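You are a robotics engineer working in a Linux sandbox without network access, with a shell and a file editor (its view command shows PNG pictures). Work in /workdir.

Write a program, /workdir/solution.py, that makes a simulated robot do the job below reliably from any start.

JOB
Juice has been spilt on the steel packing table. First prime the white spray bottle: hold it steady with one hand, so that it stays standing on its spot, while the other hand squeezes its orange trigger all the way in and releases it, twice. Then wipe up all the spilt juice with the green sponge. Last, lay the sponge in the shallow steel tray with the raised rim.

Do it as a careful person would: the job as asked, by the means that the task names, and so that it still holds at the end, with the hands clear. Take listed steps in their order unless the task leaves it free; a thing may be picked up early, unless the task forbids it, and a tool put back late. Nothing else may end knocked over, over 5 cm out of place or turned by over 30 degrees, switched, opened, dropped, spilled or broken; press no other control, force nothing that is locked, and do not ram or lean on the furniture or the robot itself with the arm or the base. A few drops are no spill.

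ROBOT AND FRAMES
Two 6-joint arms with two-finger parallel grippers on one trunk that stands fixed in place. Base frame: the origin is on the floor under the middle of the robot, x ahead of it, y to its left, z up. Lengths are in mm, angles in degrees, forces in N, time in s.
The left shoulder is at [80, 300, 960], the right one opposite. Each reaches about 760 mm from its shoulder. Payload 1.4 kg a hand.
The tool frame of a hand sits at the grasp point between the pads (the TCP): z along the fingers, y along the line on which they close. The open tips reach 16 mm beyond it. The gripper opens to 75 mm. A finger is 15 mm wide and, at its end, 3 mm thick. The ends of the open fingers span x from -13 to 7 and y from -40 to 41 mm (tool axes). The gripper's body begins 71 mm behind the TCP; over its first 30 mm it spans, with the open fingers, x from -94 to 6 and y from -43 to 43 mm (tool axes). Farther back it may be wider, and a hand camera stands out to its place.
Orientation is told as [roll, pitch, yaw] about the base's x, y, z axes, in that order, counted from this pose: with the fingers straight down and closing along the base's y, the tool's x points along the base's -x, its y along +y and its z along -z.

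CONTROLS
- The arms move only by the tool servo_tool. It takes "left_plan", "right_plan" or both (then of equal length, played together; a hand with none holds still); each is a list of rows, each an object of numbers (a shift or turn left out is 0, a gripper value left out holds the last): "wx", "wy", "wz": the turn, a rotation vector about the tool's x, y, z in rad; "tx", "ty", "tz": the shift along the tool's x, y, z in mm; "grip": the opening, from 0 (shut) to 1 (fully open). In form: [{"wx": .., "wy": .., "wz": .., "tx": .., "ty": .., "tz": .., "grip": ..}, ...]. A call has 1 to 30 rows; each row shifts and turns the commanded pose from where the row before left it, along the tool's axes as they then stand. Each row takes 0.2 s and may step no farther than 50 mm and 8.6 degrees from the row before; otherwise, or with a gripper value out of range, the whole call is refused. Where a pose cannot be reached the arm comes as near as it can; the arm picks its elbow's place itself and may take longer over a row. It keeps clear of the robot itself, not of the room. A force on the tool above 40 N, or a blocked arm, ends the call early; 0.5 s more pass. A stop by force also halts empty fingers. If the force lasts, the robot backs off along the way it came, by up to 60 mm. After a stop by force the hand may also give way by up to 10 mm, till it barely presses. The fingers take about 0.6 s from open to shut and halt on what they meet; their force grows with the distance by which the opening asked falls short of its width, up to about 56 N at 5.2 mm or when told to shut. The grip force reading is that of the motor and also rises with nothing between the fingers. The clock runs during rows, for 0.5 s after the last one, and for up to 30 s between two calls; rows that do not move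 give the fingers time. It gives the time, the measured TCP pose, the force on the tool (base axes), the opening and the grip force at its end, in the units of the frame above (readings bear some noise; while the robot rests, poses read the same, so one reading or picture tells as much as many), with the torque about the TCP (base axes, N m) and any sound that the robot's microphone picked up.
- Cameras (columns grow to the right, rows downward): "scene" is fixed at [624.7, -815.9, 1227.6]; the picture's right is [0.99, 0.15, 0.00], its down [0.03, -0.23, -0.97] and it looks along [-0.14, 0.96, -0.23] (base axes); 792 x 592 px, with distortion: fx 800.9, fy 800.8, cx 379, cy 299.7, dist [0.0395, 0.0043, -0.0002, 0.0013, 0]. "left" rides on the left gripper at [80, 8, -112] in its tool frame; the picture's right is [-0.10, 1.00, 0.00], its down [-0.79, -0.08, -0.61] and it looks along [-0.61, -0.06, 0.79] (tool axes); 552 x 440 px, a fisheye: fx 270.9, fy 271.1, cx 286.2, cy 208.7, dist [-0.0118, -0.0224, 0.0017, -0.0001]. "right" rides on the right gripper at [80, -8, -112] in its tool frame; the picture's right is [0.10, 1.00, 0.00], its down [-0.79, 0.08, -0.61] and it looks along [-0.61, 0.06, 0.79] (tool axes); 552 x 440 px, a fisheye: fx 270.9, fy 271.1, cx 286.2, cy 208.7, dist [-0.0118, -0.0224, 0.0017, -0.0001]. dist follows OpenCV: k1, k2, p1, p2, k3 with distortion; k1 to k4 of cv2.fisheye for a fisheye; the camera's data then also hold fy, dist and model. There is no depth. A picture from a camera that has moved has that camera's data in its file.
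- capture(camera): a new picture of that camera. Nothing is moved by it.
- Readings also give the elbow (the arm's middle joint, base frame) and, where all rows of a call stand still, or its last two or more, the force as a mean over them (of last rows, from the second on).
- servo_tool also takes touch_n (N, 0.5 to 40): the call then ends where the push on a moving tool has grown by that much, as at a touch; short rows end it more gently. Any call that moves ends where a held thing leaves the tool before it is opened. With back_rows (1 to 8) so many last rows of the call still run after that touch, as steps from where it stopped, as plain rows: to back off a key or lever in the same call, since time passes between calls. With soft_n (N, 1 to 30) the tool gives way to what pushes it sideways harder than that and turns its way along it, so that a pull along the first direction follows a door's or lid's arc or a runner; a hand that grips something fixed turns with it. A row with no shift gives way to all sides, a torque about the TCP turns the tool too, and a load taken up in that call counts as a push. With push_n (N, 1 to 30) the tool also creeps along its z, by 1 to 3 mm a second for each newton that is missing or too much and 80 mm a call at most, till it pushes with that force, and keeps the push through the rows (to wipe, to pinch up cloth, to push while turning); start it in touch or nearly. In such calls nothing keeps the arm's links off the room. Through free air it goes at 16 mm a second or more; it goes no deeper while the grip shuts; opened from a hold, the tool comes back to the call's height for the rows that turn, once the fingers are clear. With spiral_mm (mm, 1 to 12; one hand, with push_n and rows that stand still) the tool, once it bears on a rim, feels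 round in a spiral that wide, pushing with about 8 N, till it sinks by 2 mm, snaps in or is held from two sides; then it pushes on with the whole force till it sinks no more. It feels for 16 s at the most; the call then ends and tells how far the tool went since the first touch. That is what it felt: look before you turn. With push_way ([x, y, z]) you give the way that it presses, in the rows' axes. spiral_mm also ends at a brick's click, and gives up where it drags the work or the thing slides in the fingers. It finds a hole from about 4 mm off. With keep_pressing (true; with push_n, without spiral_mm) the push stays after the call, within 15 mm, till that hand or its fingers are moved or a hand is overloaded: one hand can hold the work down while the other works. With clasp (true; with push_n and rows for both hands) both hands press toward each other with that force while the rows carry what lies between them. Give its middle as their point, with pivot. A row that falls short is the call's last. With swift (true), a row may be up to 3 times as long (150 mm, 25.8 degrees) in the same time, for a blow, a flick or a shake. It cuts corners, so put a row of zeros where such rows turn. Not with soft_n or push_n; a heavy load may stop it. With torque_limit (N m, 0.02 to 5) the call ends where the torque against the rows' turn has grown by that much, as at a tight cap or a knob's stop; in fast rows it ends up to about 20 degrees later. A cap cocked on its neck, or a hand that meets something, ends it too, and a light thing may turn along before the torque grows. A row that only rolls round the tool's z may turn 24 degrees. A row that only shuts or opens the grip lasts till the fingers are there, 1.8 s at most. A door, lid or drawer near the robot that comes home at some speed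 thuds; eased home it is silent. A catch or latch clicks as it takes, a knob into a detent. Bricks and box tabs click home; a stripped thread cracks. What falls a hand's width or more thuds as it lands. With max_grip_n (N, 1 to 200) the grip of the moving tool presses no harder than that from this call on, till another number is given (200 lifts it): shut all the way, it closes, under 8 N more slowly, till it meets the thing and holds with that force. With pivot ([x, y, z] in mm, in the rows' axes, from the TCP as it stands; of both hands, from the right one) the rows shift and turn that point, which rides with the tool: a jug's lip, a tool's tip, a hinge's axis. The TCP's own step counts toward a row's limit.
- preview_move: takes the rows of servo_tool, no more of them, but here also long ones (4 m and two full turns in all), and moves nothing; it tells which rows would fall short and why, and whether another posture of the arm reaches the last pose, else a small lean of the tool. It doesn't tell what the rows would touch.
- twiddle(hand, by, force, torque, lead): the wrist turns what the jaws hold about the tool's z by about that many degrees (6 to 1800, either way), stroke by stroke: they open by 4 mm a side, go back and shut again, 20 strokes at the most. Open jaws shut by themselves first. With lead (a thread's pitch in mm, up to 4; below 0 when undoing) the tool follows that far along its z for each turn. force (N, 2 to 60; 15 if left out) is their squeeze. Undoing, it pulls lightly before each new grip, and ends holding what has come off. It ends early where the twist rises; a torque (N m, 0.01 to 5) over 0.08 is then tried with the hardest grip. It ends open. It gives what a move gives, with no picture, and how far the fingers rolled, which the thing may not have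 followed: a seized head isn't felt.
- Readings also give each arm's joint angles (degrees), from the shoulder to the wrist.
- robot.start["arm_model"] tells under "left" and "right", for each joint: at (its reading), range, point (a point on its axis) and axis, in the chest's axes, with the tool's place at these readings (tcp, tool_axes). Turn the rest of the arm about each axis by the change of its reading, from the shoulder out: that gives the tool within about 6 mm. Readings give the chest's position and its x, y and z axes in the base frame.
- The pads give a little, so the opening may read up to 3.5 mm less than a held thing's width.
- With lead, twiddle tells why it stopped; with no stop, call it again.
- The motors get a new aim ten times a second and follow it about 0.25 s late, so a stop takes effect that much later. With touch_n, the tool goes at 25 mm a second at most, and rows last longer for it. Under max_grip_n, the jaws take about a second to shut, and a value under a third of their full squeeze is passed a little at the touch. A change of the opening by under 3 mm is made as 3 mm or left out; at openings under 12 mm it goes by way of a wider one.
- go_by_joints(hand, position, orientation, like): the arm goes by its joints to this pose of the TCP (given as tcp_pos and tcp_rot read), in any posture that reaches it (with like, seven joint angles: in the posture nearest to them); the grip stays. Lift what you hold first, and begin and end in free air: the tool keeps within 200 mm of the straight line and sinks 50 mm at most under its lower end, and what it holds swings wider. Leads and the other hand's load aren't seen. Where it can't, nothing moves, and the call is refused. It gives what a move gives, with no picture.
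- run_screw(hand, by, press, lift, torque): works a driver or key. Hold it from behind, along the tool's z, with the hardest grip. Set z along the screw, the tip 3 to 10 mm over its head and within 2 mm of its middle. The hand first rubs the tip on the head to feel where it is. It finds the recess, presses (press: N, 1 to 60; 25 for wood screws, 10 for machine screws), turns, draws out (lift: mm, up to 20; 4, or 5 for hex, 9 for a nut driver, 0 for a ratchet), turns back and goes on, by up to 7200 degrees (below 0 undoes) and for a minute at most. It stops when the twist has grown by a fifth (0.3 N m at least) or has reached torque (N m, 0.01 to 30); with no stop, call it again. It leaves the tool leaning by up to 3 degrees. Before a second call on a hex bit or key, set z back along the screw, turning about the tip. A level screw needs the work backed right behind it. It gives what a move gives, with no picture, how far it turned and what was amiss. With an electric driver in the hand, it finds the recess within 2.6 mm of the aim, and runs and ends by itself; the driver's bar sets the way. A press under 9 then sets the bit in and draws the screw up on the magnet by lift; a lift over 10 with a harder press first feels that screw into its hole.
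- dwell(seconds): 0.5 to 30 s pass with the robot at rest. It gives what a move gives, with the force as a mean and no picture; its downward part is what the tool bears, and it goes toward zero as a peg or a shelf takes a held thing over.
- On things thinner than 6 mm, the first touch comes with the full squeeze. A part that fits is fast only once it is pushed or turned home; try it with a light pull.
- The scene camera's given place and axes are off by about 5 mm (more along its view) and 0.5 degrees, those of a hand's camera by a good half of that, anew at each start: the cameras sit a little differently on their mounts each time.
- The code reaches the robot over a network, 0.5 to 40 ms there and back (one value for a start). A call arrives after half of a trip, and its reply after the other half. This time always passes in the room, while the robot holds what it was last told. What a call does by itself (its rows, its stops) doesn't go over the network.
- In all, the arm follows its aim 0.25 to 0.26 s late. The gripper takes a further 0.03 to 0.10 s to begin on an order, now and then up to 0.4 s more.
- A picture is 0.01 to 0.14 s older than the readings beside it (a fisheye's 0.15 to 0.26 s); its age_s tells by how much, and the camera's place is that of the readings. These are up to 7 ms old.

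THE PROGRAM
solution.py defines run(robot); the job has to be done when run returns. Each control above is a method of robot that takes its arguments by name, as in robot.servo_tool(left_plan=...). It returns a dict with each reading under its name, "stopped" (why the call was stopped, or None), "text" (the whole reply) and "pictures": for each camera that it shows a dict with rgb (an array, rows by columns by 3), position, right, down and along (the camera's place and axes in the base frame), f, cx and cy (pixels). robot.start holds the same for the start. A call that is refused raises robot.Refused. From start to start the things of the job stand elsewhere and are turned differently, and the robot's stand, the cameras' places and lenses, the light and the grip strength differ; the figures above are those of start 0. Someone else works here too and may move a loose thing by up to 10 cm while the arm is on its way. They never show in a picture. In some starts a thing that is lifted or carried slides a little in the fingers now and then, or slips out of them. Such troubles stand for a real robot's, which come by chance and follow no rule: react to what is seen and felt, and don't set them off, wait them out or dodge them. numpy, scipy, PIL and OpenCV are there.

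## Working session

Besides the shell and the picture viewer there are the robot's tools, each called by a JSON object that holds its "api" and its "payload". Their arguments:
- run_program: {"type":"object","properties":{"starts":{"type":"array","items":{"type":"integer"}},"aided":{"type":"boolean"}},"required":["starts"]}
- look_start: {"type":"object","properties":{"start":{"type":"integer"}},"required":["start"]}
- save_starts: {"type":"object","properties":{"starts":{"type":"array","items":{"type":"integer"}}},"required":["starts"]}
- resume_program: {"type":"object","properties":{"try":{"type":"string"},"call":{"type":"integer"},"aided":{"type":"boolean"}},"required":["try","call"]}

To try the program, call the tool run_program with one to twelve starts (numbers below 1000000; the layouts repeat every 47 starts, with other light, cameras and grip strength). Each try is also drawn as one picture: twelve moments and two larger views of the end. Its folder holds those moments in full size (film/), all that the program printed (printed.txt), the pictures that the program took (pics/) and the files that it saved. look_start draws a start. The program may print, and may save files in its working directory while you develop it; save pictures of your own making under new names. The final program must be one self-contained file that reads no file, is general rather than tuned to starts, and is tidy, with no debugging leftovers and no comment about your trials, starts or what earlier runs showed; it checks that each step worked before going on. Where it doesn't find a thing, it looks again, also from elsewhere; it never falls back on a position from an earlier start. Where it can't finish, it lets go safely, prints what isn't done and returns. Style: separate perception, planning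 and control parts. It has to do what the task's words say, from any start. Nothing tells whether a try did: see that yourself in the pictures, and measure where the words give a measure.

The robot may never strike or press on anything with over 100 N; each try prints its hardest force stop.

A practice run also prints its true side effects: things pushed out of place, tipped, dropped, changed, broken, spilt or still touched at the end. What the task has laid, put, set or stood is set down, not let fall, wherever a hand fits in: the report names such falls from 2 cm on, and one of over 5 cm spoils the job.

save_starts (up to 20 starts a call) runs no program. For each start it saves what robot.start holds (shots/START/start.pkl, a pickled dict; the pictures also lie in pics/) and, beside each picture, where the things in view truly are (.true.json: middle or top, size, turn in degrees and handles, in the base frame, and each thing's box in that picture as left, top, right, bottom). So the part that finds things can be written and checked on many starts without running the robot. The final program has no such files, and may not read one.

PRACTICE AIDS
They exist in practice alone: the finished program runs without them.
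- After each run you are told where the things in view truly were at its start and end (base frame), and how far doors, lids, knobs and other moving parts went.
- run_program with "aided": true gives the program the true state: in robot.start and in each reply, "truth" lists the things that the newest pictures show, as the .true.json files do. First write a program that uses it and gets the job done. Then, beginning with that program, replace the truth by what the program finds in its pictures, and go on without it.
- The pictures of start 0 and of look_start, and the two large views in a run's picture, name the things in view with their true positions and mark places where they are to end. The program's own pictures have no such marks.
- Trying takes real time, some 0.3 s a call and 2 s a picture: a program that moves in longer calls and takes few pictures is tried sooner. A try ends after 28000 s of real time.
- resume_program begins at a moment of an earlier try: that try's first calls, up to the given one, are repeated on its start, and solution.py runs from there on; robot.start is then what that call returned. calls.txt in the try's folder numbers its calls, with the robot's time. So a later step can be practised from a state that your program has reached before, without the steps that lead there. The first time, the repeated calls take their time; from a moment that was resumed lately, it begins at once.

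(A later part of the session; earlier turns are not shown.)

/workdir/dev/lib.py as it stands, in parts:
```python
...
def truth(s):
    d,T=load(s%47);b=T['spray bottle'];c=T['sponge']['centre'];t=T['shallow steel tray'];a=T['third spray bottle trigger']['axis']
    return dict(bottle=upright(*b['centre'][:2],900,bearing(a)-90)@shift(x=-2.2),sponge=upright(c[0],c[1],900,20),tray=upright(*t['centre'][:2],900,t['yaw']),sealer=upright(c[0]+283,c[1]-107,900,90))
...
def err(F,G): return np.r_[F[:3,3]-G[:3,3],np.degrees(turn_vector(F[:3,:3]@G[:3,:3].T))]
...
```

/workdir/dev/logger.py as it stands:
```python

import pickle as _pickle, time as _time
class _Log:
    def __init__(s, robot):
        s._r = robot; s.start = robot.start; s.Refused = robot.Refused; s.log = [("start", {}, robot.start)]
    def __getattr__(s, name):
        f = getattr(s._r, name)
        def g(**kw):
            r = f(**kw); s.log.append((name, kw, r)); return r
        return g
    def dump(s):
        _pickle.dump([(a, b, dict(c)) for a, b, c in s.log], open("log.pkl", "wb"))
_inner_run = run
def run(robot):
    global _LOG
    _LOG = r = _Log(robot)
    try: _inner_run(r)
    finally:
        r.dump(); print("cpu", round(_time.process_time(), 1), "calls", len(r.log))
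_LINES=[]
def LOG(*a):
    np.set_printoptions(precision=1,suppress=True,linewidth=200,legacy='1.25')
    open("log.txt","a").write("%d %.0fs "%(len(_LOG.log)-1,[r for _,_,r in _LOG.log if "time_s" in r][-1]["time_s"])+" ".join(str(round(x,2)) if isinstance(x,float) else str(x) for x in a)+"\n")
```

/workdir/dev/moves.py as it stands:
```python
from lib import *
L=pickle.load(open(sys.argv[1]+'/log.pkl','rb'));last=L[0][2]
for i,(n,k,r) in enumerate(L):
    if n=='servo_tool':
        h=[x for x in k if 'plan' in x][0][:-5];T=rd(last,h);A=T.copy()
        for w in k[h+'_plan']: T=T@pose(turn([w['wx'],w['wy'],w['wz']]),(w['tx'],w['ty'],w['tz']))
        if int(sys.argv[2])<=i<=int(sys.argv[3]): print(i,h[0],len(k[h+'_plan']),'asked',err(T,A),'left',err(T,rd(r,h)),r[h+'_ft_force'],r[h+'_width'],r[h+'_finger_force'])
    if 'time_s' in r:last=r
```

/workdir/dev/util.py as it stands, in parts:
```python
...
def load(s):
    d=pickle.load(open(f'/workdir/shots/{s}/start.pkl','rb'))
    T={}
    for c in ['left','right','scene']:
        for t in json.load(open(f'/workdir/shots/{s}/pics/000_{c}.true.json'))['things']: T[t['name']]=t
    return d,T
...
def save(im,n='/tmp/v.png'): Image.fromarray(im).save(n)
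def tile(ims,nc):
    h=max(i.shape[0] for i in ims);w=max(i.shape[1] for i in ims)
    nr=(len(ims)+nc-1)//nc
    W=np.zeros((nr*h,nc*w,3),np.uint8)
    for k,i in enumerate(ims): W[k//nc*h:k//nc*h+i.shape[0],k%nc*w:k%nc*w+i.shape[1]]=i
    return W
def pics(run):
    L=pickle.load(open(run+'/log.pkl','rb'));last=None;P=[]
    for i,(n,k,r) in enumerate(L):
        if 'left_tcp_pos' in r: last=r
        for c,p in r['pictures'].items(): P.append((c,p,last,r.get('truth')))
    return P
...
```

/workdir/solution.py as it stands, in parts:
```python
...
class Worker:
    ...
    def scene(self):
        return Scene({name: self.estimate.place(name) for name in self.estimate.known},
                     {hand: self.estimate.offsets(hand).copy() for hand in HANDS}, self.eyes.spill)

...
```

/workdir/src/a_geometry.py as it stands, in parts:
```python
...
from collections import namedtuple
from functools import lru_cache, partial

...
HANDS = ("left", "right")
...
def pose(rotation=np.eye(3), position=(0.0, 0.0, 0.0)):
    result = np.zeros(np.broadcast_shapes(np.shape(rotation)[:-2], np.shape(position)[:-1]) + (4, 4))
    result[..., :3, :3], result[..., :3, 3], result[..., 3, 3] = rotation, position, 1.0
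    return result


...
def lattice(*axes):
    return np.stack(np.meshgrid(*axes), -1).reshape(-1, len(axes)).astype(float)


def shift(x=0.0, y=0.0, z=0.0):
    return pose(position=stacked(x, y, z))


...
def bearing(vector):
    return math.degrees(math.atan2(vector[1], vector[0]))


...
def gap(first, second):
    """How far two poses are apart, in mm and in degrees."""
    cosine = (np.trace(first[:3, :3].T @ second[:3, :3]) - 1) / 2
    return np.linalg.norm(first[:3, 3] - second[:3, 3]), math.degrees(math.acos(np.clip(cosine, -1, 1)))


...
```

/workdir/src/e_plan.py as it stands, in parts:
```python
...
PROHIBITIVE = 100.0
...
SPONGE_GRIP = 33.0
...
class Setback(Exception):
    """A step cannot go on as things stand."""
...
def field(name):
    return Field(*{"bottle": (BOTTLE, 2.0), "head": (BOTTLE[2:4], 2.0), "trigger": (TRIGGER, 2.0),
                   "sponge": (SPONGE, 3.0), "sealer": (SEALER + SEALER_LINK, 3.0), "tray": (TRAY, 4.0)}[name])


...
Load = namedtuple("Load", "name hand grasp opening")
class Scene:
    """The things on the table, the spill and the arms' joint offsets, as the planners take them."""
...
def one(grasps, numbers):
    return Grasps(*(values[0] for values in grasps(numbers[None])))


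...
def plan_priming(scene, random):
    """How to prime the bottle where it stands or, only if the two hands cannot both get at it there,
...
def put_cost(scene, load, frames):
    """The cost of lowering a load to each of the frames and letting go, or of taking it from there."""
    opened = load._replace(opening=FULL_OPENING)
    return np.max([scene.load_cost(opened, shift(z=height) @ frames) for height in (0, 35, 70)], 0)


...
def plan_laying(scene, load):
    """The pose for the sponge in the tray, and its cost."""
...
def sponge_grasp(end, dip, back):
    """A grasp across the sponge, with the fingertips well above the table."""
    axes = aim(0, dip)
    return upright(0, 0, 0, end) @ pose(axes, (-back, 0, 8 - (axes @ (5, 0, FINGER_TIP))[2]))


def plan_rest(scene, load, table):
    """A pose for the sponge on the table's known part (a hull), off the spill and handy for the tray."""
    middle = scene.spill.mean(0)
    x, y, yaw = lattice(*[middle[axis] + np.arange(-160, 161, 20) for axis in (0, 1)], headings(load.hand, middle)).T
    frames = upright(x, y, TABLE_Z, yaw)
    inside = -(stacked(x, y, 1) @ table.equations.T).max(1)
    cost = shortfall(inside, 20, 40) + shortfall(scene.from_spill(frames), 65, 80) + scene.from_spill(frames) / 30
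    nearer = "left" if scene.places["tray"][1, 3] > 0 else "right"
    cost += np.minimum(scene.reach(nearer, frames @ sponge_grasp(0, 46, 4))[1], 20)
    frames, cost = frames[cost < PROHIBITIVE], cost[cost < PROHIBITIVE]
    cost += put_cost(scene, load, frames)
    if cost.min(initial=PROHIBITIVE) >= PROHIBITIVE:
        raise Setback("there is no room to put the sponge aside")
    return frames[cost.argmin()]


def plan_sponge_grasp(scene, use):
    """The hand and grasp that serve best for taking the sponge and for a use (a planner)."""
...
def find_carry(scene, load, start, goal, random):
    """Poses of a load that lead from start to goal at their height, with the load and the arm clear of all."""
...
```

View /workdir/start0/pics/000_scene.png

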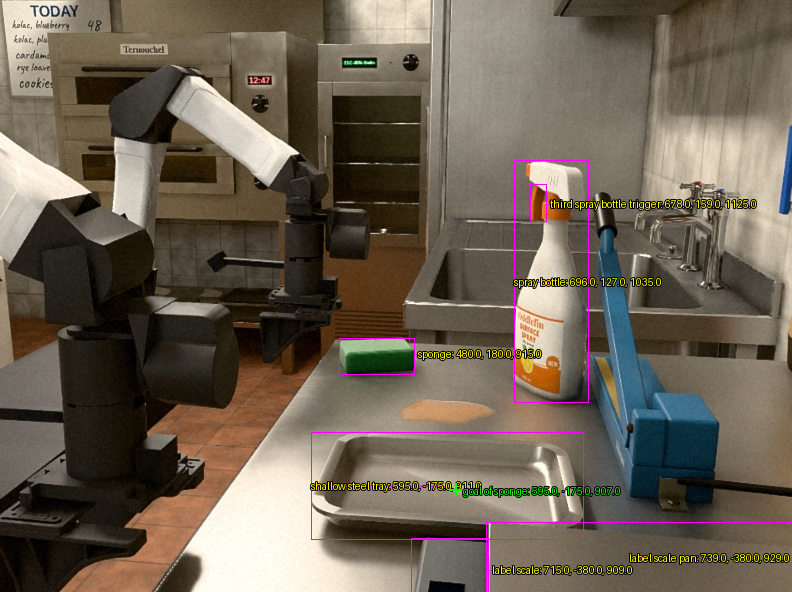

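```bash
cd /workdir && sed -i 's/^from functools import lru_cache, partial/from contextlib import suppress\nfrom functools import lru_cache, partial/' src/a_geometry.py && cat > dev/t7.py <<'EOF'
from lib import *
import time,os
from multiprocessing import Pool
def desc(T): z=T[:3,2];return 'az%d dip%d roll%d p%s'%(bearing(z),-np.degrees(np.arcsin(z[2])),np.degrees(np.arcsin(T[2,1])),T[:3,3].round().astype(int))
def job(s):
    G=truth(s);g=lattice(np.arange(-50,50,2),np.arange(-35,35,2),(0,));sp=G['sealer'][:3,3]+[-185,-42,0]+g[np.hypot(g[:,0]/52,g[:,1]/38)<1];sc=Scene(G,{h:np.zeros(6) for h in HANDS},sp);t=time.time();R=np.random.default_rng(int(os.environ.get('SEED',0)))
    o='%d d%d yaw%d rel%s '%(s,np.hypot(*(G['bottle'][:2,3]-[60,-300])),bearing(G['bottle'][:3,0]),(G['bottle']-G['sealer'])[:2,3].round().astype(int))
    try:
        p=plan_priming(sc,R)
        o+='%.1f %s H[%s] S[%s] %s'%(p.cost,p.holder[0],desc(p.hold.tool),desc(one(squeeze_grasps,p.squeeze).tool),err(G['bottle']@p.stand,G['bottle'])[[0,1,5]].round() if max(gap(p.stand,pose()))>1 else '')
        if max(gap(p.stand,pose()))>1:
            find_carry(sc,Load('bottle',p.holder,p.hold.tool,p.hold.width),shift(z=7)@G['bottle'],shift(z=7)@G['bottle']@p.stand,R)
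    except Setback as e: o+=' !!'+str(e)
    return o+' %.0fs'%(time.time()-t)
if __name__=='__main__':
  for n in ('bottle','head','trigger','sponge','sealer','tray'):field(n)
  with Pool(2) as P:
    for o in P.imap(job,[int(a) for a in sys.argv[1:]] or range(47)):print(o,flush=True)
EOF
cd dev && OMP_NUM_THREADS=1 OPENBLAS_NUM_THREADS=1 timeout 560 python3 t7.py
```

```text
0 d765 yaw119 rel[-66  52] 3.7 l H[az179 dip-5 roll0 p[ 39   0 254]] S[az-89 dip-19 roll2 p[ 16   7 196]]  4s
1 d917 yaw8 rel[ 56 193] 17.4 l H[az0 dip-18 roll0 p[-30   0 252]] S[az89 dip-16 roll-1 p[ 15  -7 196]] [-133.  -90.  -63.] 20s
2 d695 yaw-169 rel[-157  158] 2.3 l H[az100 dip-6 roll0 p[  2 -12 153]] S[az-106 dip-15 roll-1 p[ 17   4 206]]  3s
3 d735 yaw39 rel[-64 118] 4.1 r H[az3 dip2 roll0 p[-24  -1 129]] S[az-90 dip-4 roll0 p[ 15   8 200]] [-8. -1. 10.] 8s
4 d693 yaw-68 rel[-169  124] 0.5 l H[az0 dip11 roll0 p[-32   0 110]] S[az93 dip-3 roll-1 p[ 16  -7 201]]  3s
5 d781 yaw-33 rel[-150  123] 8.5 l H[az-5 dip7 roll0 p[-26   1 116]] S[az90 dip-23 roll6 p[ 15  -9 199]] [ -7.  -7. -18.] 8s
6 d727 yaw7 rel[-130  126] 5.3 r H[az63 dip-5 roll0 p[ -4  -8 150]] S[az-80 dip-6 roll5 p[ 16   3 196]]  5s
7 d685 yaw-1 rel[-95  76] 2.6 l H[az0 dip20 roll0 p[-22   0 258]] S[az76 dip-18 roll-3 p[ 17  -1 198]]  4s
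8 d761 yaw126 rel[-55  98] 3.0 l H[az179 dip-4 roll0 p[ 42   0 254]] S[az-89 dip-19 roll-1 p[ 15   8 199]]  4s
9 d768 yaw-171 rel[-73  85] 13.1 r H[az-174 dip-9 roll0 p[ 47   1 253]] S[az111 dip-24 roll0 p[ 17  -4 201]]  4s
10 d736 yaw34 rel[-88  99] 0.2 r H[az3 dip0 roll0 p[-21  -1 133]] S[az-91 dip3 roll0 p[ 15   7 202]]  4s
11 d735 yaw-103 rel[-129  138] 6.4 r H[az175 dip-17 roll0 p[ 47  -1 252]] S[az83 dip-16 roll2 p[ 14  -5 197]]  4s
12 d818 yaw-22 rel[ 42 181] 9.0 l H[az0 dip7 roll0 p[-27   0 117]] S[az92 dip-1 roll-1 p[ 16  -7 198]] [-101.  -38.  -49.] 20s
13 d771 yaw95 rel[-146  153] 12.0 r H[az-42 dip-12 roll0 p[ -9   8 165]] S[az-124 dip-5 roll-18 p[ 15   0 207]]  4s
14 d719 yaw-94 rel[-166  105] 7.0 r H[az175 dip-15 roll0 p[ 46  -1 253]] S[az75 dip-12 roll-2 p[ 16  -1 195]]  4s
15 d905 yaw-169 rel[ 59 166] 16.7 l H[az177 dip-15 roll0 p[ 46   0 253]] S[az-87 dip-17 roll-1 p[ 15   6 197]] [-132.  -71.  -62.] !!there is no clear way for the bottle 17s
16 d688 yaw-19 rel[-142   77] 1.6 l H[az0 dip7 roll0 p[-25   0 256]] S[az91 dip-8 roll0 p[ 15  -8 199]]  4s
17 d723 yaw107 rel[-68  75] 4.9 l H[az-177 dip-13 roll0 p[ 47   0 253]] S[az-84 dip-17 roll-2 p[ 15   5 198]]  3s
18 d699 yaw-70 rel[-160  168] 0.5 l H[az0 dip10 roll0 p[-28   0 116]] S[az95 dip0 roll1 p[ 16  -6 201]]  4s
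19 d777 yaw-13 rel[-162  183] 11.7 l H[az0 dip10 roll0 p[-28   0 257]] S[az89 dip-18 roll0 p[ 15  -7 197]] [ -8.  -8. -28.] 8s
20 d733 yaw-174 rel[-172  182] 4.0 l H[az-179 dip28 roll0 p[ 41   0 259]] S[az-108 dip-19 roll-1 p[ 17   4 202]]  4s
21 d755 yaw13 rel[-150  191] 10.0 r H[az-3 dip-2 roll0 p[-35   1 127]] S[az-78 dip-5 roll3 p[ 16   2 195]]  5s
22 d915 yaw21 rel[ 54 191] 22.5 l H[az-17 dip0 roll0 p[-31   5 119]] S[az94 dip-17 roll0 p[ 16  -7 200]] [-155.  -55.  -73.] 23s
23 d718 yaw-18 rel[-130  170] 0.7 l H[az0 dip9 roll0 p[-32   0 111]] S[az88 dip-11 roll-1 p[ 15  -7 200]]  4s
24 d795 yaw53 rel[-66 153] 7.4 r H[az-11 dip-1 roll0 p[-33   3 125]] S[az-90 dip-4 roll0 p[ 15   8 201]]  4s
25 d697 yaw120 rel[-144  154] 2.1 l H[az-179 dip17 roll0 p[ 41   0 258]] S[az-88 dip-6 roll1 p[ 15   7 200]]  4s
26 d835 yaw75 rel[-61 144]  !!no way was found for both hands to get at the bottle 18s
27 d685 yaw178 rel[-116   53] 1.9 l H[az179 dip15 roll0 p[ 38   0 257]] S[az-92 dip-9 roll-1 p[ 15   8 203]]  4s
28 d702 yaw18 rel[-147  164] 3.0 r H[az68 dip-6 roll0 p[ -4 -10 151]] S[az-82 dip-6 roll1 p[ 15   4 198]]  4s
29 d666 yaw-51 rel[-72  55] 0.4 l H[az-4 dip6 roll0 p[-25   1 119]] S[az92 dip-6 roll1 p[ 15  -7 200]]  3s
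30 d803 yaw-106 rel[-64  41] 15.2 l H[az88 dip0 roll0 p[  0  -6 168]] S[az-105 dip-13 roll-4 p[ 17   5 203]] [-130.   -0.  -64.] 16s
31 d741 yaw-53 rel[-118  184] 0.3 l H[az-3 dip5 roll0 p[-22   1 120]] S[az90 dip-5 roll1 p[ 15  -8 202]]  4s
32 d710 yaw-160 rel[-160  186] 3.3 r H[az-179 dip3 roll0 p[ 43   0 256]] S[az92 dip-6 roll-3 p[ 16  -7 198]]  4s
33 d816 yaw-135 rel[-86 149] 12.2 l H[az170 dip2 roll0 p[ 31  -2 123]] S[az-83 dip-10 roll0 p[ 15   4 202]] [-72. -28. -89.] 19s
34 d782 yaw89 rel[-57  68] 17.0 r H[az-49 dip-13 roll0 p[-10  11 165]] S[az-126 dip12 roll-12 p[ 13   0 204]] [-17.  -0.   7.] !!there is no clear way for the bottle 12s
35 d781 yaw81 rel[-73 140] 12.5 r H[az-41 dip-13 roll0 p[ -9   8 164]] S[az-119 dip0 roll-14 p[ 15   1 207]]  4s
36 d667 yaw-160 rel[-112  118] 1.1 r H[az-109 dip-7 roll0 p[  3  10 154]] S[az89 dip-6 roll0 p[ 15  -8 200]]  4s
37 d684 yaw-120 rel[-134  107] 2.1 r H[az179 dip3 roll0 p[ 40   0 256]] S[az86 dip-13 roll3 p[ 14  -7 198]]  4s
38 d748 yaw177 rel[-75 152] 4.8 l H[az-179 dip29 roll0 p[ 40   0 259]] S[az-113 dip-23 roll-2 p[ 17   4 204]]  5s
39 d923 yaw-9 rel[ 28 192] 14.1 l H[az-5 dip11 roll0 p[-30   1 108]] S[az92 dip-12 roll0 p[ 16  -7 199]] [-125. -117.  -50.] !!there is no clear way for the bottle 18s
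40 d704 yaw-148 rel[-90 100] 2.2 r H[az-179 dip3 roll0 p[ 42   0 256]] S[az88 dip-10 roll0 p[ 15  -7 198]]  5s
41 d861 yaw153 rel[-49 188] 10.9 l H[az-179 dip7 roll0 p[ 43   0 256]] S[az-89 dip-12 roll-3 p[ 15   8 201]] [-67. -83. -16.] 22s
42 d899 yaw0 rel[ 56 160] 15.4 l H[az-2 dip-19 roll0 p[-31   0 252]] S[az92 dip-20 roll1 p[ 15  -7 200]] [-127.  -66.  -55.] 24s
43 d717 yaw60 rel[-120  145] 0.2 r H[az0 dip6 roll0 p[-27   0 122]] S[az-92 dip1 roll0 p[ 16   7 201]]  5s
44 d733 yaw-151 rel[-139  146] 2.4 r H[az-179 dip0 roll0 p[ 42   0 255]] S[az89 dip-9 roll-1 p[ 15  -7 198]]  5s
45 d728 yaw-10 rel[-163  166] 3.8 l H[az0 dip21 roll0 p[-27   0 258]] S[az73 dip-20 roll-4 p[ 17   1 196]]  4s
46 d698 yaw95 rel[-155  110] 3.5 r H[az-12 dip4 roll0 p[-27   3 125]] S[az-102 dip0 roll0 p[ 17   5 200]]  4s
```

```bash
cd /workdir && python3 - <<'EOF'
p='src/e_plan.py';s=open(p).read()
old=s[s.index("    nearer = \"left\" if scene.places[\"tray\"]"):s.index("    if cost.min(initial=PROHIBITIVE) >= PROHIBITIVE:\n        raise Setback(\"there is no room")]
new='''    frames, cost = frames[cost < PROHIBITIVE], cost[cost < PROHIBITIVE]
    cost += put_cost(scene, load, frames)
    frames, cost = frames[cost < PROHIBITIVE], cost[cost < PROHIBITIVE]
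    onward = np.full(len(frames), 40.0)
    for next_load in (Load("sponge", hand, sponge_grasp(0, 45, 3), SPONGE_GRIP) for hand in HANDS):
        onward = np.minimum(onward, plan_laying(scene, next_load)[0] + put_cost(scene, next_load, frames))
    cost += onward
'''
s=s.replace(old,new);open(p,'w').write(s)
EOF
cat > build.sh <<'EOF'
#!/bin/sh
cd /workdir && cat src/*.py dev/logger.py > solution.py && python3 -m py_compile solution.py && wc -l solution.py
EOF
chmod +x build.sh && ./build.sh && cd dev && OMP_NUM_THREADS=1 OPENBLAS_NUM_THREADS=1 timeout 560 python3 t9.py 44 40 33 0 29 1
```

```text
1733 solution.py
44 l dip45 b3 strokes 0.7 28 rest [-305.3   -2.5] -19 r dip50 b3 lay 0.2 [0. 0.] 5s
40 l dip50 b3 strokes 0.1 29 rest [-305.3   -2.5] -22 r dip50 b3 lay 0.2 [0. 0.] 5s
33 l dip41 b13 strokes 5.4 15 rest [-305.3   -2.5] 6 r dip50 b3 lay 0.2 [0. 0.] 4s
0 l dip45 b3 strokes 0.1 33 rest [-285.3   37.5] 32 r dip45 b3 lay 0.4 [0. 0.] 4s
29 r dip57 b3 strokes 0.0 29 rest [-245.3   57.5] 14 r dip57 b3 lay 0.1 [0. 0.] 6s
1 l dip45 b3 strokes 0.8 28 rest [-245.3   57.5] 28 r dip45 b3 lay 0.2 [0. 0.] 4s
```

{"api": "run_program", "payload": {"starts": [29], "aided": true}}

```text
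start 29: the program ran to its end; ended at 183 s after 108 calls; force stops 0; side effects: none; picture: runs/009_start29/film.png
truly, at the start (base frame, mm): spray bottle middle [642.0, 26.0, 1035.0], turned 128.0 degrees; third spray bottle trigger middle [664.0, -3.0, 1125.0], turned to -0.0 degrees (shut 0.0, open 20.0); sponge middle [430.0, 80.0, 915.0]; shallow steel tray middle [575.0, -255.0, 911.0], turned 175.0 degrees; label scale print button middle [566.0, -538.0, 919.0], slid to -0.0 (shut 0.0, open 3.0); label scale tare button middle [566.0, -572.0, 919.0], slid to -0.0 (shut 0.0, open 3.0); label scale middle [676.0, -480.0, 909.0], turned -90.0 degrees; label scale pan middle [700.0, -480.0, 929.0], slid to 0.2 (shut 0.0, open 9.0)
truly, at the end (base frame, mm): spray bottle middle [642.0, 27.0, 1035.0], turned 128.0 degrees; third spray bottle trigger middle [664.0, -2.0, 1125.0], turned to -0.0 degrees (shut 0.0, open 20.0); sponge middle [430.0, 80.0, 915.0]; shallow steel tray middle [575.0, -255.0, 911.0], turned 175.0 degrees; bag sealer bar middle [713.0, -27.0, 1019.0], turned to 22.0 degrees (shut 0.0, open 22.0); granola pouch middle [999.0, 120.0, 995.0], turned -90.0 degrees; granola pouch middle [999.0, 5.0, 995.0], turned -90.0 degrees; granola pouch middle [999.0, -110.0, 995.0], turned -90.0 degrees; stopcock middle [973.0, 270.0, 1140.0], turned to 0.0 degrees (shut 90.0, open 0.0)
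truly, parts that move: third spray bottle trigger turns from 0 (shut) to 20 (open) degrees: -0 at the start, -0 to -0 on the way, -0 at the end; label scale print button slides from 0 (shut) to 3 (open) mm: -0 at the start, -0 to -0 on the way, -0 at the end; label scale tare button slides from 0 (shut) to 3 (open) mm: -0 at the start, -0 to -0 on the way, -0 at the end; label scale pan slides from 0 (shut) to 9 (open) mm: 0.2 at the start, 0.2 to 0.2 on the way, 0.2 at the end; bag sealer bar turns from 0 (shut) to 22 (open) degrees: 22 at the start, 22 to 22 on the way, 22 at the end; stopcock turns from 90 (shut) to 0 (open) degrees: 0 at the start, 0 to 0 on the way, 0 at the end
priming the bottle: the right hand did not get to where it was sent
priming the bottle: the bottle is not where it was
priming the bottle: the bottle is not where it was
priming the bottle: the right hand did not get to where it was sent
Not done: priming the bottle, wiping up the juice, laying the sponge in the tray
cpu 57.1 calls 109
```

```bash
cd /workdir && cat runs/009_start29/log.txt; ls runs/009_start29 runs/009_start29/pics | head -60
```

```text
6 8s find sealer [0.65, 0.59]
6 8s find sponge [1.0, 1.0]
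6 8s tray 0.57846135 [ 574. -256.] 174.0
6 8s spill 1367 [ 484. -108.  900.] [584. -42. 900.]
10 18s track sealer 0.64 277 [ 0.1  5.3  5.1 -0.2 -0.1 -0.7]
10 18s track sealer 0.56 283 [-1.4 -2.2 -3.2 -0.2  0.1  1.3]
10 18s find bottle [0.94, 0.85]
10 18s plan 0.18 left [-23.3   0.3 125. ] [ 6.8  0.8 -1.7  0.8  4.6] [0. 0. 0. 0. 0. 0.]
12 31s track bottle 0.57 174 [-6.9  0.5 -0.8  0.  -0.  -2.6]
17 36s track bottle 0.42 183 [-6.7  5.4 -4.6  0.2 -0.1 -2.7]
24 44s track bottle 0.57 160 [-2.  -2.3 -0.6 -0.1  0.2  1. ]
27 48s hold 48.21 49.8 16.2
29 51s track bottle 0.65 283 [ 1.3  1.1  4.2 -0.1 -0.2  0.4]
30 51s track bottle 0.63 287 [ 0.5 -0.   0.4 -0.1 -0.2  0.3]
37 60s track bottle 0.63 304 [-0.3  2.4  2.4 -0.  -0.2  0.6]
43 67s SETBACK priming the bottle the right hand did not get to where it was sent
50 77s track sealer 0.88 213 [ 1.2  1.5  5.5 -0.2 -0.1 -0.8]
50 77s track sealer 0.67 201 [-2.5 -4.5 -3.2 -0.1  0.1  2.5]
50 77s find bottle [0.94, 0.85]
50 77s plan 0.22 left [-25.9   0.  122.5] [ 8.6  0.7 -1.2  0.6  3.1] [0. 0. 0. 0. 0. 0.]
52 90s track bottle 0.52 178 [-4.4  2.   0.2  0.1 -0.1 -0.7]
58 96s track bottle 0.35 191 [-3.8 -0.8 -3.4  0.   0.1 -0.9]
58 96s find bottle [0.43]
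58 96s SETBACK priming the bottle the bottle is not where it was
62 104s track sealer 0.85 214 [ 0.1  1.9  3.9 -0.2 -0.1 -1. ]
62 104s track sealer 0.69 202 [ 2.5 -3.7 -1.4 -0.1  0.   2.4]
62 104s find bottle [0.94, 0.82]
62 104s plan 0.18 left [-22.7   0.4 126.8] [ 4.7  0.7 -1.8  0.1  5.2] [0. 0. 0. 0. 0. 0.]
64 117s track bottle 0.41 176 [-3.9  2.5 -2.   0.1 -0.1 -1.6]
68 122s track bottle 0.39 190 [-2.8 -2.3 -1.8 -0.   0.1 -0.2]
68 122s find bottle [0.49]
68 122s SETBACK priming the bottle the bottle is not where it was
72 128s track sealer 0.83 216 [-0.7  0.9  4.5 -0.2 -0.1 -1. ]
72 128s track sealer 0.7 202 [ 1.9 -3.1 -1.  -0.1  0.   2.4]
72 128s find bottle [0.93, 0.82]
72 128s plan 0.18 left [-25.5   0.1 123.9] [ 7.6  0.4 -1.6 -0.2  5.1] [0. 0. 0. 0. 0. 0.]
74 139s track bottle 0.49 176 [-3.4  1.5 -1.1  0.1 -0.1 -0.7]
78 144s track bottle 0.42 186 [-4.1 -0.3 -0.9 -0.1  0.2 -0.9]
83 149s track bottle 0.49 159 [-1.8 -0.6 -0.9 -0.   0.1 -0.5]
86 154s hold 47.64 49.8 16.8
88 156s track bottle 0.64 281 [ 4.1  0.8  2.9 -0.1 -0.3  0.1]
90 158s track bottle 0.62 286 [ 0.8  0.5  1.6 -0.2 -0.3 -0. ]
96 164s track bottle 0.58 311 [-0.1  1.3  2.5 -0.1 -0.2  0.3]
105 176s SETBACK priming the bottle the right hand did not get to where it was sent
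runs/009_start29:
calls.txt
film
film.png
log.pkl
log.txt
pics
printed.txt
solution.py

runs/009_start29/pics:
000_left.json
000_left.png
000_right.json
000_right.png
000_scene.json
000_scene.png
006_left.json
006_left.png
007_right.json
007_right.png
011_left.json
011_left.png
012_right.json
012_right.png
015_left.json
015_left.png
021_left.json
021_left.png
029_left.json
029_left.png
035_right.json
035_right.png
036_right.json
036_right.png
045_right.json
045_right.png
060_left.json
060_left.png
061_right.json
061_right.png
064_left.json
064_left.png
071_left.json
071_left.png
075_left.json
075_left.png
076_right.json
076_right.png
079_left.json
079_left.png
083_left.json
083_left.png
087_left.json
087_left.png
088_right.json
088_right.png
091_left.json
091_left.png
095_left.json
```

View /workdir/runs/009_start29/film.png

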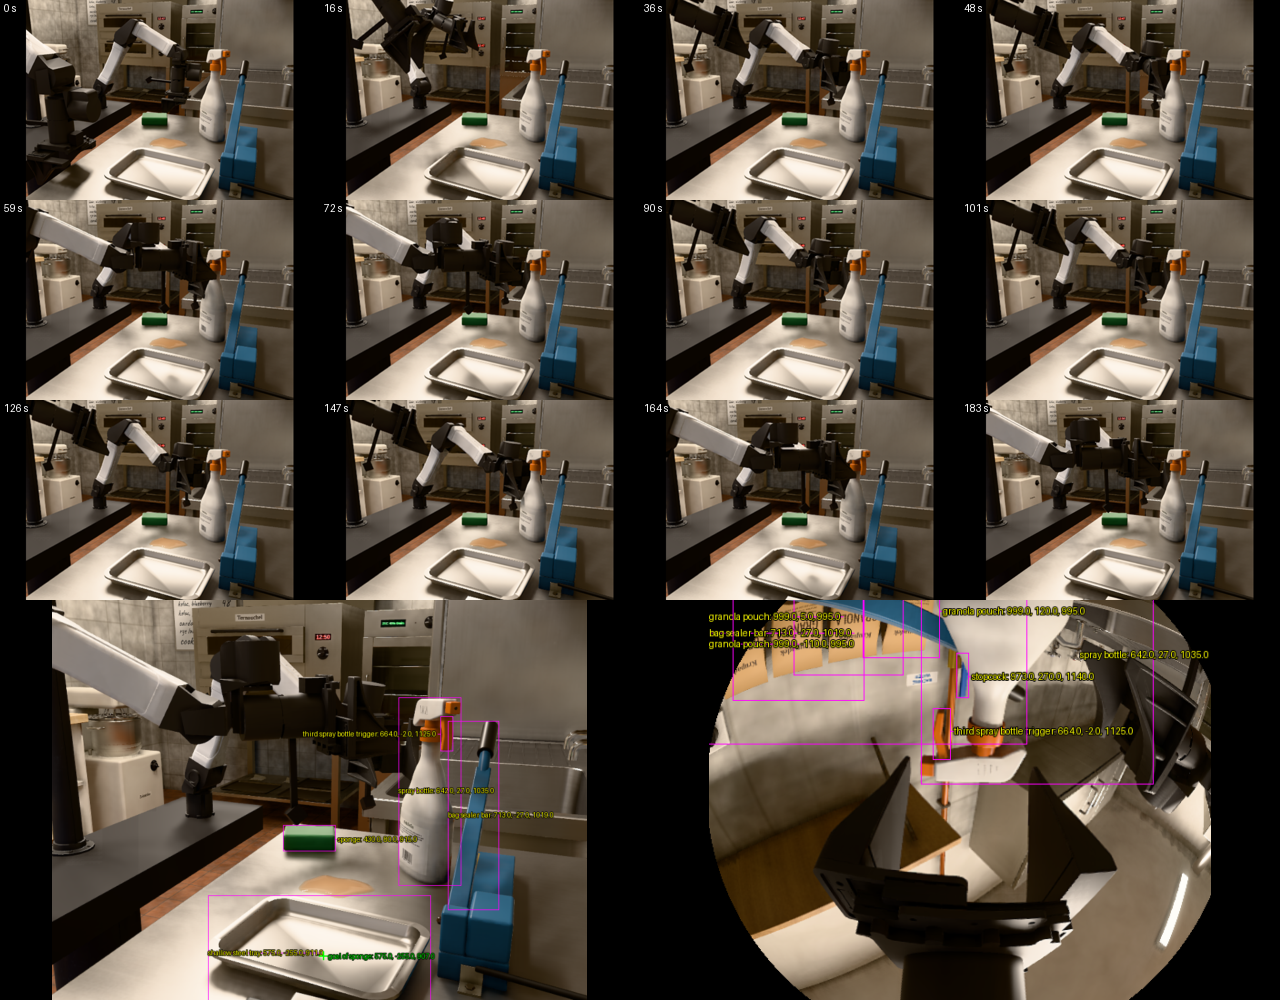

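```bash
cd /workdir/dev && python3 moves.py ../runs/009_start29 11 45; python3 moves.py ../runs/009_start29 88 106
```

```text
11 l 11 asked [ 222.7 -107.4 -110.9   -6.2  -13.9  -41.2] left [-0.7 -1.8 -2.2  0.2 -0.2 -0.5] [-3.4, 0.3, -0.2] 75.0 0.1
13 l 6 asked [ 22.  -37.7  -6.4   0.3  -0.6  -1.6] left [-0.3 -3.3 -0.9  0.2  0.6 -0. ] [-5.7, 1.0, -0.6] 75.0 0.0
14 l 3 asked [-0.3 -3.3 -0.9  0.2  0.6 -0. ] left [-0.4  0.3 -0.9 -0.2 -0.   0. ] [-3.7, 1.5, -0.5] 75.0 0.1
15 l 3 asked [-0.2  0.1 -1.   0.1  0.4  0.1] left [-0.1  0.  -0.7  0.  -0.   0.1] [-4.6, 2.5, 0.4] 75.0 0.1
16 l 3 asked [-0.1  0.  -0.7  0.   0.3  0.1] left [-0.6 -0.5  0.5  0.   0.2  0.2] [-3.7, 0.5, -0.7] 75.0 0.0
18 l 3 asked [-3.5  1.7 -1.5 -0.3 -0.5 -0.8] left [-2.5  1.5 -0.6 -0.2 -0.4 -0.6] [2.2, -0.4, 0.6] 75.0 0.1
19 l 3 asked [-2.5  1.5 -0.6 -0.2 -0.4 -0.6] left [ 1.4  1.2  4.5 -0.  -0.4  0.3] [2.0, -0.6, 0.8] 75.0 0.0
20 l 3 asked [ 2.1  0.2  4.3 -0.3 -1.1  0.3] left [ 0.7 -0.7  1.  -0.1 -0.2  0.3] [-0.1, -1.2, -0.3] 75.0 0.1
21 l 6 asked [ 23.6 -31.8  -1.4   0.1   0.5   0.2] left [ 0.9 -2.9 -6.5  0.2  1.4 -0.5] [-5.5, 2.2, -0.9] 75.0 0.0
22 l 3 asked [ 0.9 -2.9 -6.5  0.2  1.4 -0.5] left [ 0.8 -0.3  1.  -0.  -0.1 -0. ] [-5.4, 2.1, -0.2] 75.0 0.1
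23 l 3 asked [ 0.6 -0.2  1.  -0.1 -0.3  0.1] left [-0.5  0.1  0.  -0.1 -0.2  0. ] [-5.4, 2.6, -0.3] 75.0 0.1
25 l 3 asked [-2.1 -1.5 -0.3 -0.   0.2 -0.9] left [-0.6 -0.3 -1.   0.1  0.3 -0.1] [-2.3, 1.4, -0.6] 75.0 0.1
26 l 2 asked [0. 0. 0. 0. 0. 0.] left [ 0.   0.4  1.1 -0.2 -0.5  0.1] [-5.4, 1.6, 0.8] 60.0 0.0
27 l 2 asked [0. 0. 0. 0. 0. 0.] left [-0.2  0.  -0.1  0.1 -0.1 -0.2] [-4.5, 1.2, 0.2] 49.8 16.2
28 r 10 asked [240.7  50.8 -58.   16.4 -15.5   0.5] left [ 5.3 -2.1  1.   0.2  0.1 -0.4] [-4.0, -0.8, -0.1] 75.0 0.1
31 r 7 asked [39.1 29.2  6.2  0.4 -0.3 -0.4] left [-1.8  1.5 -6.1 -0.2  0.7 -0.2] [-5.5, -2.2, -1.1] 75.0 0.0
32 r 3 asked [-1.8  1.5 -6.1 -0.2  0.7 -0.2] left [-0.7 -1.8 -5.  -0.2  0.7 -0.3] [0.3, 0.5, 2.1] 75.0 0.0
33 r 3 asked [-0.1 -1.2 -5.2 -0.5  1.2 -0.3] left [ 0.2 -0.   1.2 -0.2 -0.3 -0. ] [-3.3, -1.3, 0.4] 75.0 0.0
34 r 3 asked [ 0.6  0.3  1.1  0.1 -0.3 -0.1] left [-0.5  0.1  2.2  0.2 -0.3  0.3] [-2.2, -1.0, 0.8] 75.0 0.1
35 r 3 asked [ 0.   0.5  2.   0.2 -0.4  0. ] left [ 0.3 -0.1  1.1  0.1 -0.1  0.1] [-1.4, -1.0, -0.1] 75.0 0.0
36 r 3 asked [ 0.5  0.1  1.1  0.1 -0.1 -0.2] left [ 0.   0.4  1.   0.1 -0.1 -0.2] [-5.0, -2.0, -1.2] 75.0 0.1
38 r 3 asked [-1.1  2.4  2.7  0.3 -0.5  0.9] left [-0.3  0.7  2.2  0.2 -0.4  0.5] [-2.4, -1.2, -0.6] 75.0 0.1
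39 r 3 asked [-0.1  0.9  2.1  0.2 -0.4  0.3] left [-0.3  0.2  0.6  0.1 -0.2  0.3] [-4.0, -0.9, -0.4] 75.0 0.1
40 r 3 asked [-2.1 -1.3  1.1 -0.1 -0.4  0.3] left [-1.3 -1.9 -0.9 -0.2  0.2 -0.5] [0.6, -0.4, 0.9] 75.0 0.0
41 r 3 asked [ 0.2 -0.6 -1.3 -0.1  0.3 -0.2] left [ 0.3 -0.8 -1.5 -0.2  0.4 -0.1] [2.2, 1.2, 1.2] 75.0 0.1
42 r 3 asked [ 0.5 -0.6 -1.6 -0.1  0.3 -0.4] left [-0.1  0.  -1.2 -0.1  0.3 -0.1] [1.9, 0.4, 1.1] 75.0 0.0
43 r 3 asked [-1.8 -1.5 -0.7 -0.3  0.2 -0.1] left [-1.  -0.1  5.1  0.1 -0.6 -0. ] [3.0, 1.3, 0.8] 75.0 0.0
44 r 6 asked [-35.3 -29.1   6.    0.1  -0.6  -0.2] left [-0.8 -2.8  4.8  0.3 -0.6  0.2] [4.2, 2.1, 1.7] 75.0 0.0
45 l 2 asked [0. 0. 0. 0. 0. 0.] left [-0.1  0.  -0.4  0.   0.1  0. ] [-2.0, 0.6, 0.3] 74.9 0.1
89 r 3 asked [ 9.2  5.5 11.5  1.  -0.7 -0.2] left [-0.1  0.9 -4.3 -0.3  0.7 -0.2] [-4.7, -1.5, -0.9] 75.0 0.0
91 r 6 asked [34.4 30.4 -4.4 -0.2  0.5 -0.4] left [-4.1  0.6 -0.5  0.1  0.1  0.3] [-4.9, -2.6, -2.4] 75.0 0.1
92 r 3 asked [-4.1  0.6 -0.5  0.1  0.1  0.3] left [-2.8 -0.5  0.  -0.2 -0.1  0.1] [3.2, 1.4, 0.5] 75.0 0.0
93 r 3 asked [-2.8 -0.5  0.  -0.2 -0.1  0.1] left [-1.1 -0.2  6.5  0.1 -0.8  0.1] [3.8, 2.0, 0.6] 75.0 0.0
94 r 3 asked [-1.1 -0.2  6.5  0.1 -0.8  0.1] left [-0.7 -0.7  6.7  0.3 -0.5 -0.1] [5.6, 2.0, -0.1] 75.0 0.1
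95 r 3 asked [ 1.   0.7  6.2  0.6 -1.3  0. ] left [ 0.6  0.7 -0.4  0.1 -0.1  0. ] [4.3, 1.0, 0.0] 75.0 0.1
97 r 3 asked [-0.9  1.7  1.4  0.1 -0.3  0.6] left [-0.2  0.7 -0.5 -0.   0.1  0.3] [2.0, 1.3, -1.0] 75.0 0.1
98 r 3 asked [-0.3  0.7 -0.5 -0.   0.1  0.3] left [ 0.   0.6 -1.  -0.1  0.2  0.2] [4.1, 1.2, -0.7] 75.0 0.1
99 r 3 asked [-0.3  0.4 -0.9 -0.1  0.2  0.1] left [ 0.5 -0.6  0.8  0.1 -0.1  0. ] [0.8, -0.1, -1.0] 75.0 0.0
100 r 6 asked [30.1 23.7  0.  -0.1  0.3 -0.4] left [  6.9  -0.  -20.1  -0.7   1.7  -1.4] [-7.1, -5.4, -1.0] 75.0 0.1
101 r 4 asked [  6.9  -0.  -20.1  -0.7   1.7  -1.4] left [  1.6  -3.3 -19.   -1.6   2.2  -1. ] [-6.3, -3.7, 1.2] 75.0 0.1
102 r 4 asked [  1.6  -3.3 -19.   -1.6   2.2  -1. ] left [-2.4  1.7  6.4  0.3 -0.5  1.4] [1.0, 0.7, 2.5] 75.0 0.2
103 r 3 asked [-2.4  1.7  6.4  0.3 -0.5  1.4] left [-0.5  0.8 18.5  1.3 -2.4  0.8] [-6.2, -3.3, -1.2] 75.0 0.0
104 r 4 asked [-0.5  0.8 18.5  1.3 -2.4  0.8] left [-1.4 -1.9  9.   0.6 -0.9 -0.2] [-3.1, -1.0, -2.1] 75.0 0.1
105 r 3 asked [-1.4 -1.9  9.   0.6 -0.9 -0.2] left [-1.8 -1.6  4.9  0.2 -0.1 -0.1] [4.6, 1.9, 0.0] 75.0 0.1
106 r 10 asked [-67.  -55.    7.    0.3  -0.1  -0.2] left [-0.3  1.7 -3.  -0.3  0.4  0. ] [3.5, 2.1, -0.2] 75.0 0.1
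```

```bash
cd /workdir/dev && python3 - <<'EOF'
from lib import *
L=pickle.load(open('../runs/009_start29/log.pkl','rb'))
for i in range(99,107):
    r=L[i][2];print(i,r['time_s'],r['right_tcp_pos'],r['right_joint angles'],r['left_tcp_pos'],r['left_ft_force'],r['right_wrist_torque'])
print(L[100][2]['text'])
print(L[100][1])
EOF
ls ../runs/009_start29/film
```

```text
99 168.4 [619.2, -13.2, 1096.5] [22.4, 28.8, 0.0, 85.6, -23.6, 71.7, 0.0] [619.1, 43.9, 1042.6] [-3.3, 1.7, 0.7] [0.01, 0.02, -0.02]
100 170.1 [642.4, 10.5, 1116.6] [23.6, 35.6, 0.0, 71.9, -18.1, 72.0, 0.0] [623.1, 47.7, 1044.6] [-1.8, 1.9, 0.5] [0.05, -0.11, 0.12]
101 171.4 [647.7, 13.8, 1115.5] [23.8, 37.0, 0.0, 70.7, -19.2, 72.5, 0.7] [625.3, 49.8, 1045.5] [-3.5, 1.1, -0.1] [0.05, -0.02, 0.18]
102 172.8 [651.7, 8.8, 1090.1] [23.9, 37.8, 0.0, 72.1, -18.1, 75.1, 0.1] [623.8, 48.9, 1045.4] [-3.4, 1.7, -1.0] [0.09, -0.09, 0.0]
103 173.9 [649.8, 9.7, 1078.0] [23.9, 38.3, 0.0, 72.1, -16.3, 74.5, -0.1] [623.6, 48.7, 1045.4] [-4.8, 0.7, 0.3] [0.06, -0.02, -0.04]
104 175.2 [650.7, 12.4, 1087.5] [23.8, 38.4, 0.0, 71.3, -17.4, 73.4, -0.1] [623.6, 48.7, 1045.3] [-3.9, 2.1, 0.1] [-0.02, 0.05, -0.02]
105 176.3 [651.1, 12.1, 1091.6] [23.8, 38.3, 0.0, 71.4, -18.3, 73.4, -0.1] [623.6, 48.6, 1045.3] [-4.4, 2.1, 0.5] [-0.01, 0.06, 0.02]
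106 178.9 [584.4, -44.6, 1101.6] [20.4, 19.0, 0.0, 98.8, -27.1, 70.3, 0.3] [623.5, 48.5, 1045.3] [-3.8, 1.6, -0.5] [-0.02, 0.05, 0.0]
time_s: 170.1
left_tcp_pos: [623.1, 47.7, 1044.6]
left_tcp_rot: [53.6, -85.9, -104.4]
left_ft_force: [-1.8, 1.9, 0.5]
left_mean force: [-2.29, 1.01, 0.57]
left_wrist_torque: [-0.18, 0.18, 0.04]
left_width: 49.4
left_finger_force: 15.2
left_joint angles: [15.5, 32.6, 0.0, 90.4, -30.1, 54.7, -5.0]
left_elbow: [215.8, 257.0, 1182.1]
right_tcp_pos: [642.4, 10.5, 1116.6]
right_tcp_rot: [-165.5, -89.4, -152.9]
right_ft_force: [-7.1, -5.4, -1.0]
right_mean force: [-8.22, -4.6, -1.0]
right_wrist_torque: [0.05, -0.11, 0.12]
right_width: 75.0
right_finger_force: 0.1
right_joint angles: [23.6, 35.6, 0.0, 71.9, -18.1, 72.0, 0.0]
right_elbow: [219.1, -229.9, 1175.1]
right joints allow a turn about the tool's z of: [110.0, -110.0]
chest position: [0.0, 0.0, 959.9]
chest axes: [[1.0, 0.0, 0.0], [0.0, 1.0, 0.0], [0.0, 0.0, 1.0]]
{'right_plan': [{'tx': -0.15543432287654468, 'ty': -0.4081649248682879, 'tz': 9.568171892236023, 'wx': 0.00184876388260645, 'wy': 0.0013297732331940169, 'wz': 0.000730488407318339}, {'tx': -0.1684498309994069, 'ty': -0.390356845692736, 'tz': 9.568694685350351, 'wx': 0.0018487638826065601, 'wy': 0.0013297732331940184, 'wz': 0.0007304884073183375}, {'tx': -0.18145298851163716, 'ty': -0.3725383432579292, 'tz': 9.569167246409677, 'wx': 0.0018487638826063162, 'wy': 0.001329773233194019, 'wz': 0.000730488407318337}, {'tx': -0.19444372103771457, 'ty': -0.3547095194826966, 'tz': 9.56958957271064, 'wx': 0.0018487638826065753, 'wy': 0.001329773233194016, 'wz': 0.0007304884073183411}, {'tx': 0.0, 'ty': 0.0, 'tz': 0.0, 'wx': 0.0, 'wy': 0.0, 'wz': 0.0}, {'tx': 0.0, 'ty': 0.0, 'tz': 0.0, 'wx': 0.0, 'wy': 0.0, 'wz': 0.0}]}
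00_0s.png
01_16s.png
02_36s.png
03_48s.png
04_59s.png
05_72s.png
06_90s.png
07_101s.png
08_126s.png
09_147s.png
10_164s.png
11_183s.png
```

```bash
cd /workdir/dev && python3 - <<'EOF'
from lib import *
from PIL import Image
P=pics('../runs/009_start29')
a=np.array(Image.open('../runs/009_start29/film/10_164s.png'))[...,:3]
print(a.shape)
save(tile([cv2.resize(a[30:430,200:700],None,fx=1.7,fy=1.7),cv2.resize(P[-1][1]['rgb'][::-1,::-1],None,fx=1.5,fy=1.5)],2))
EOF
```

```text
(400, 640, 3)
```

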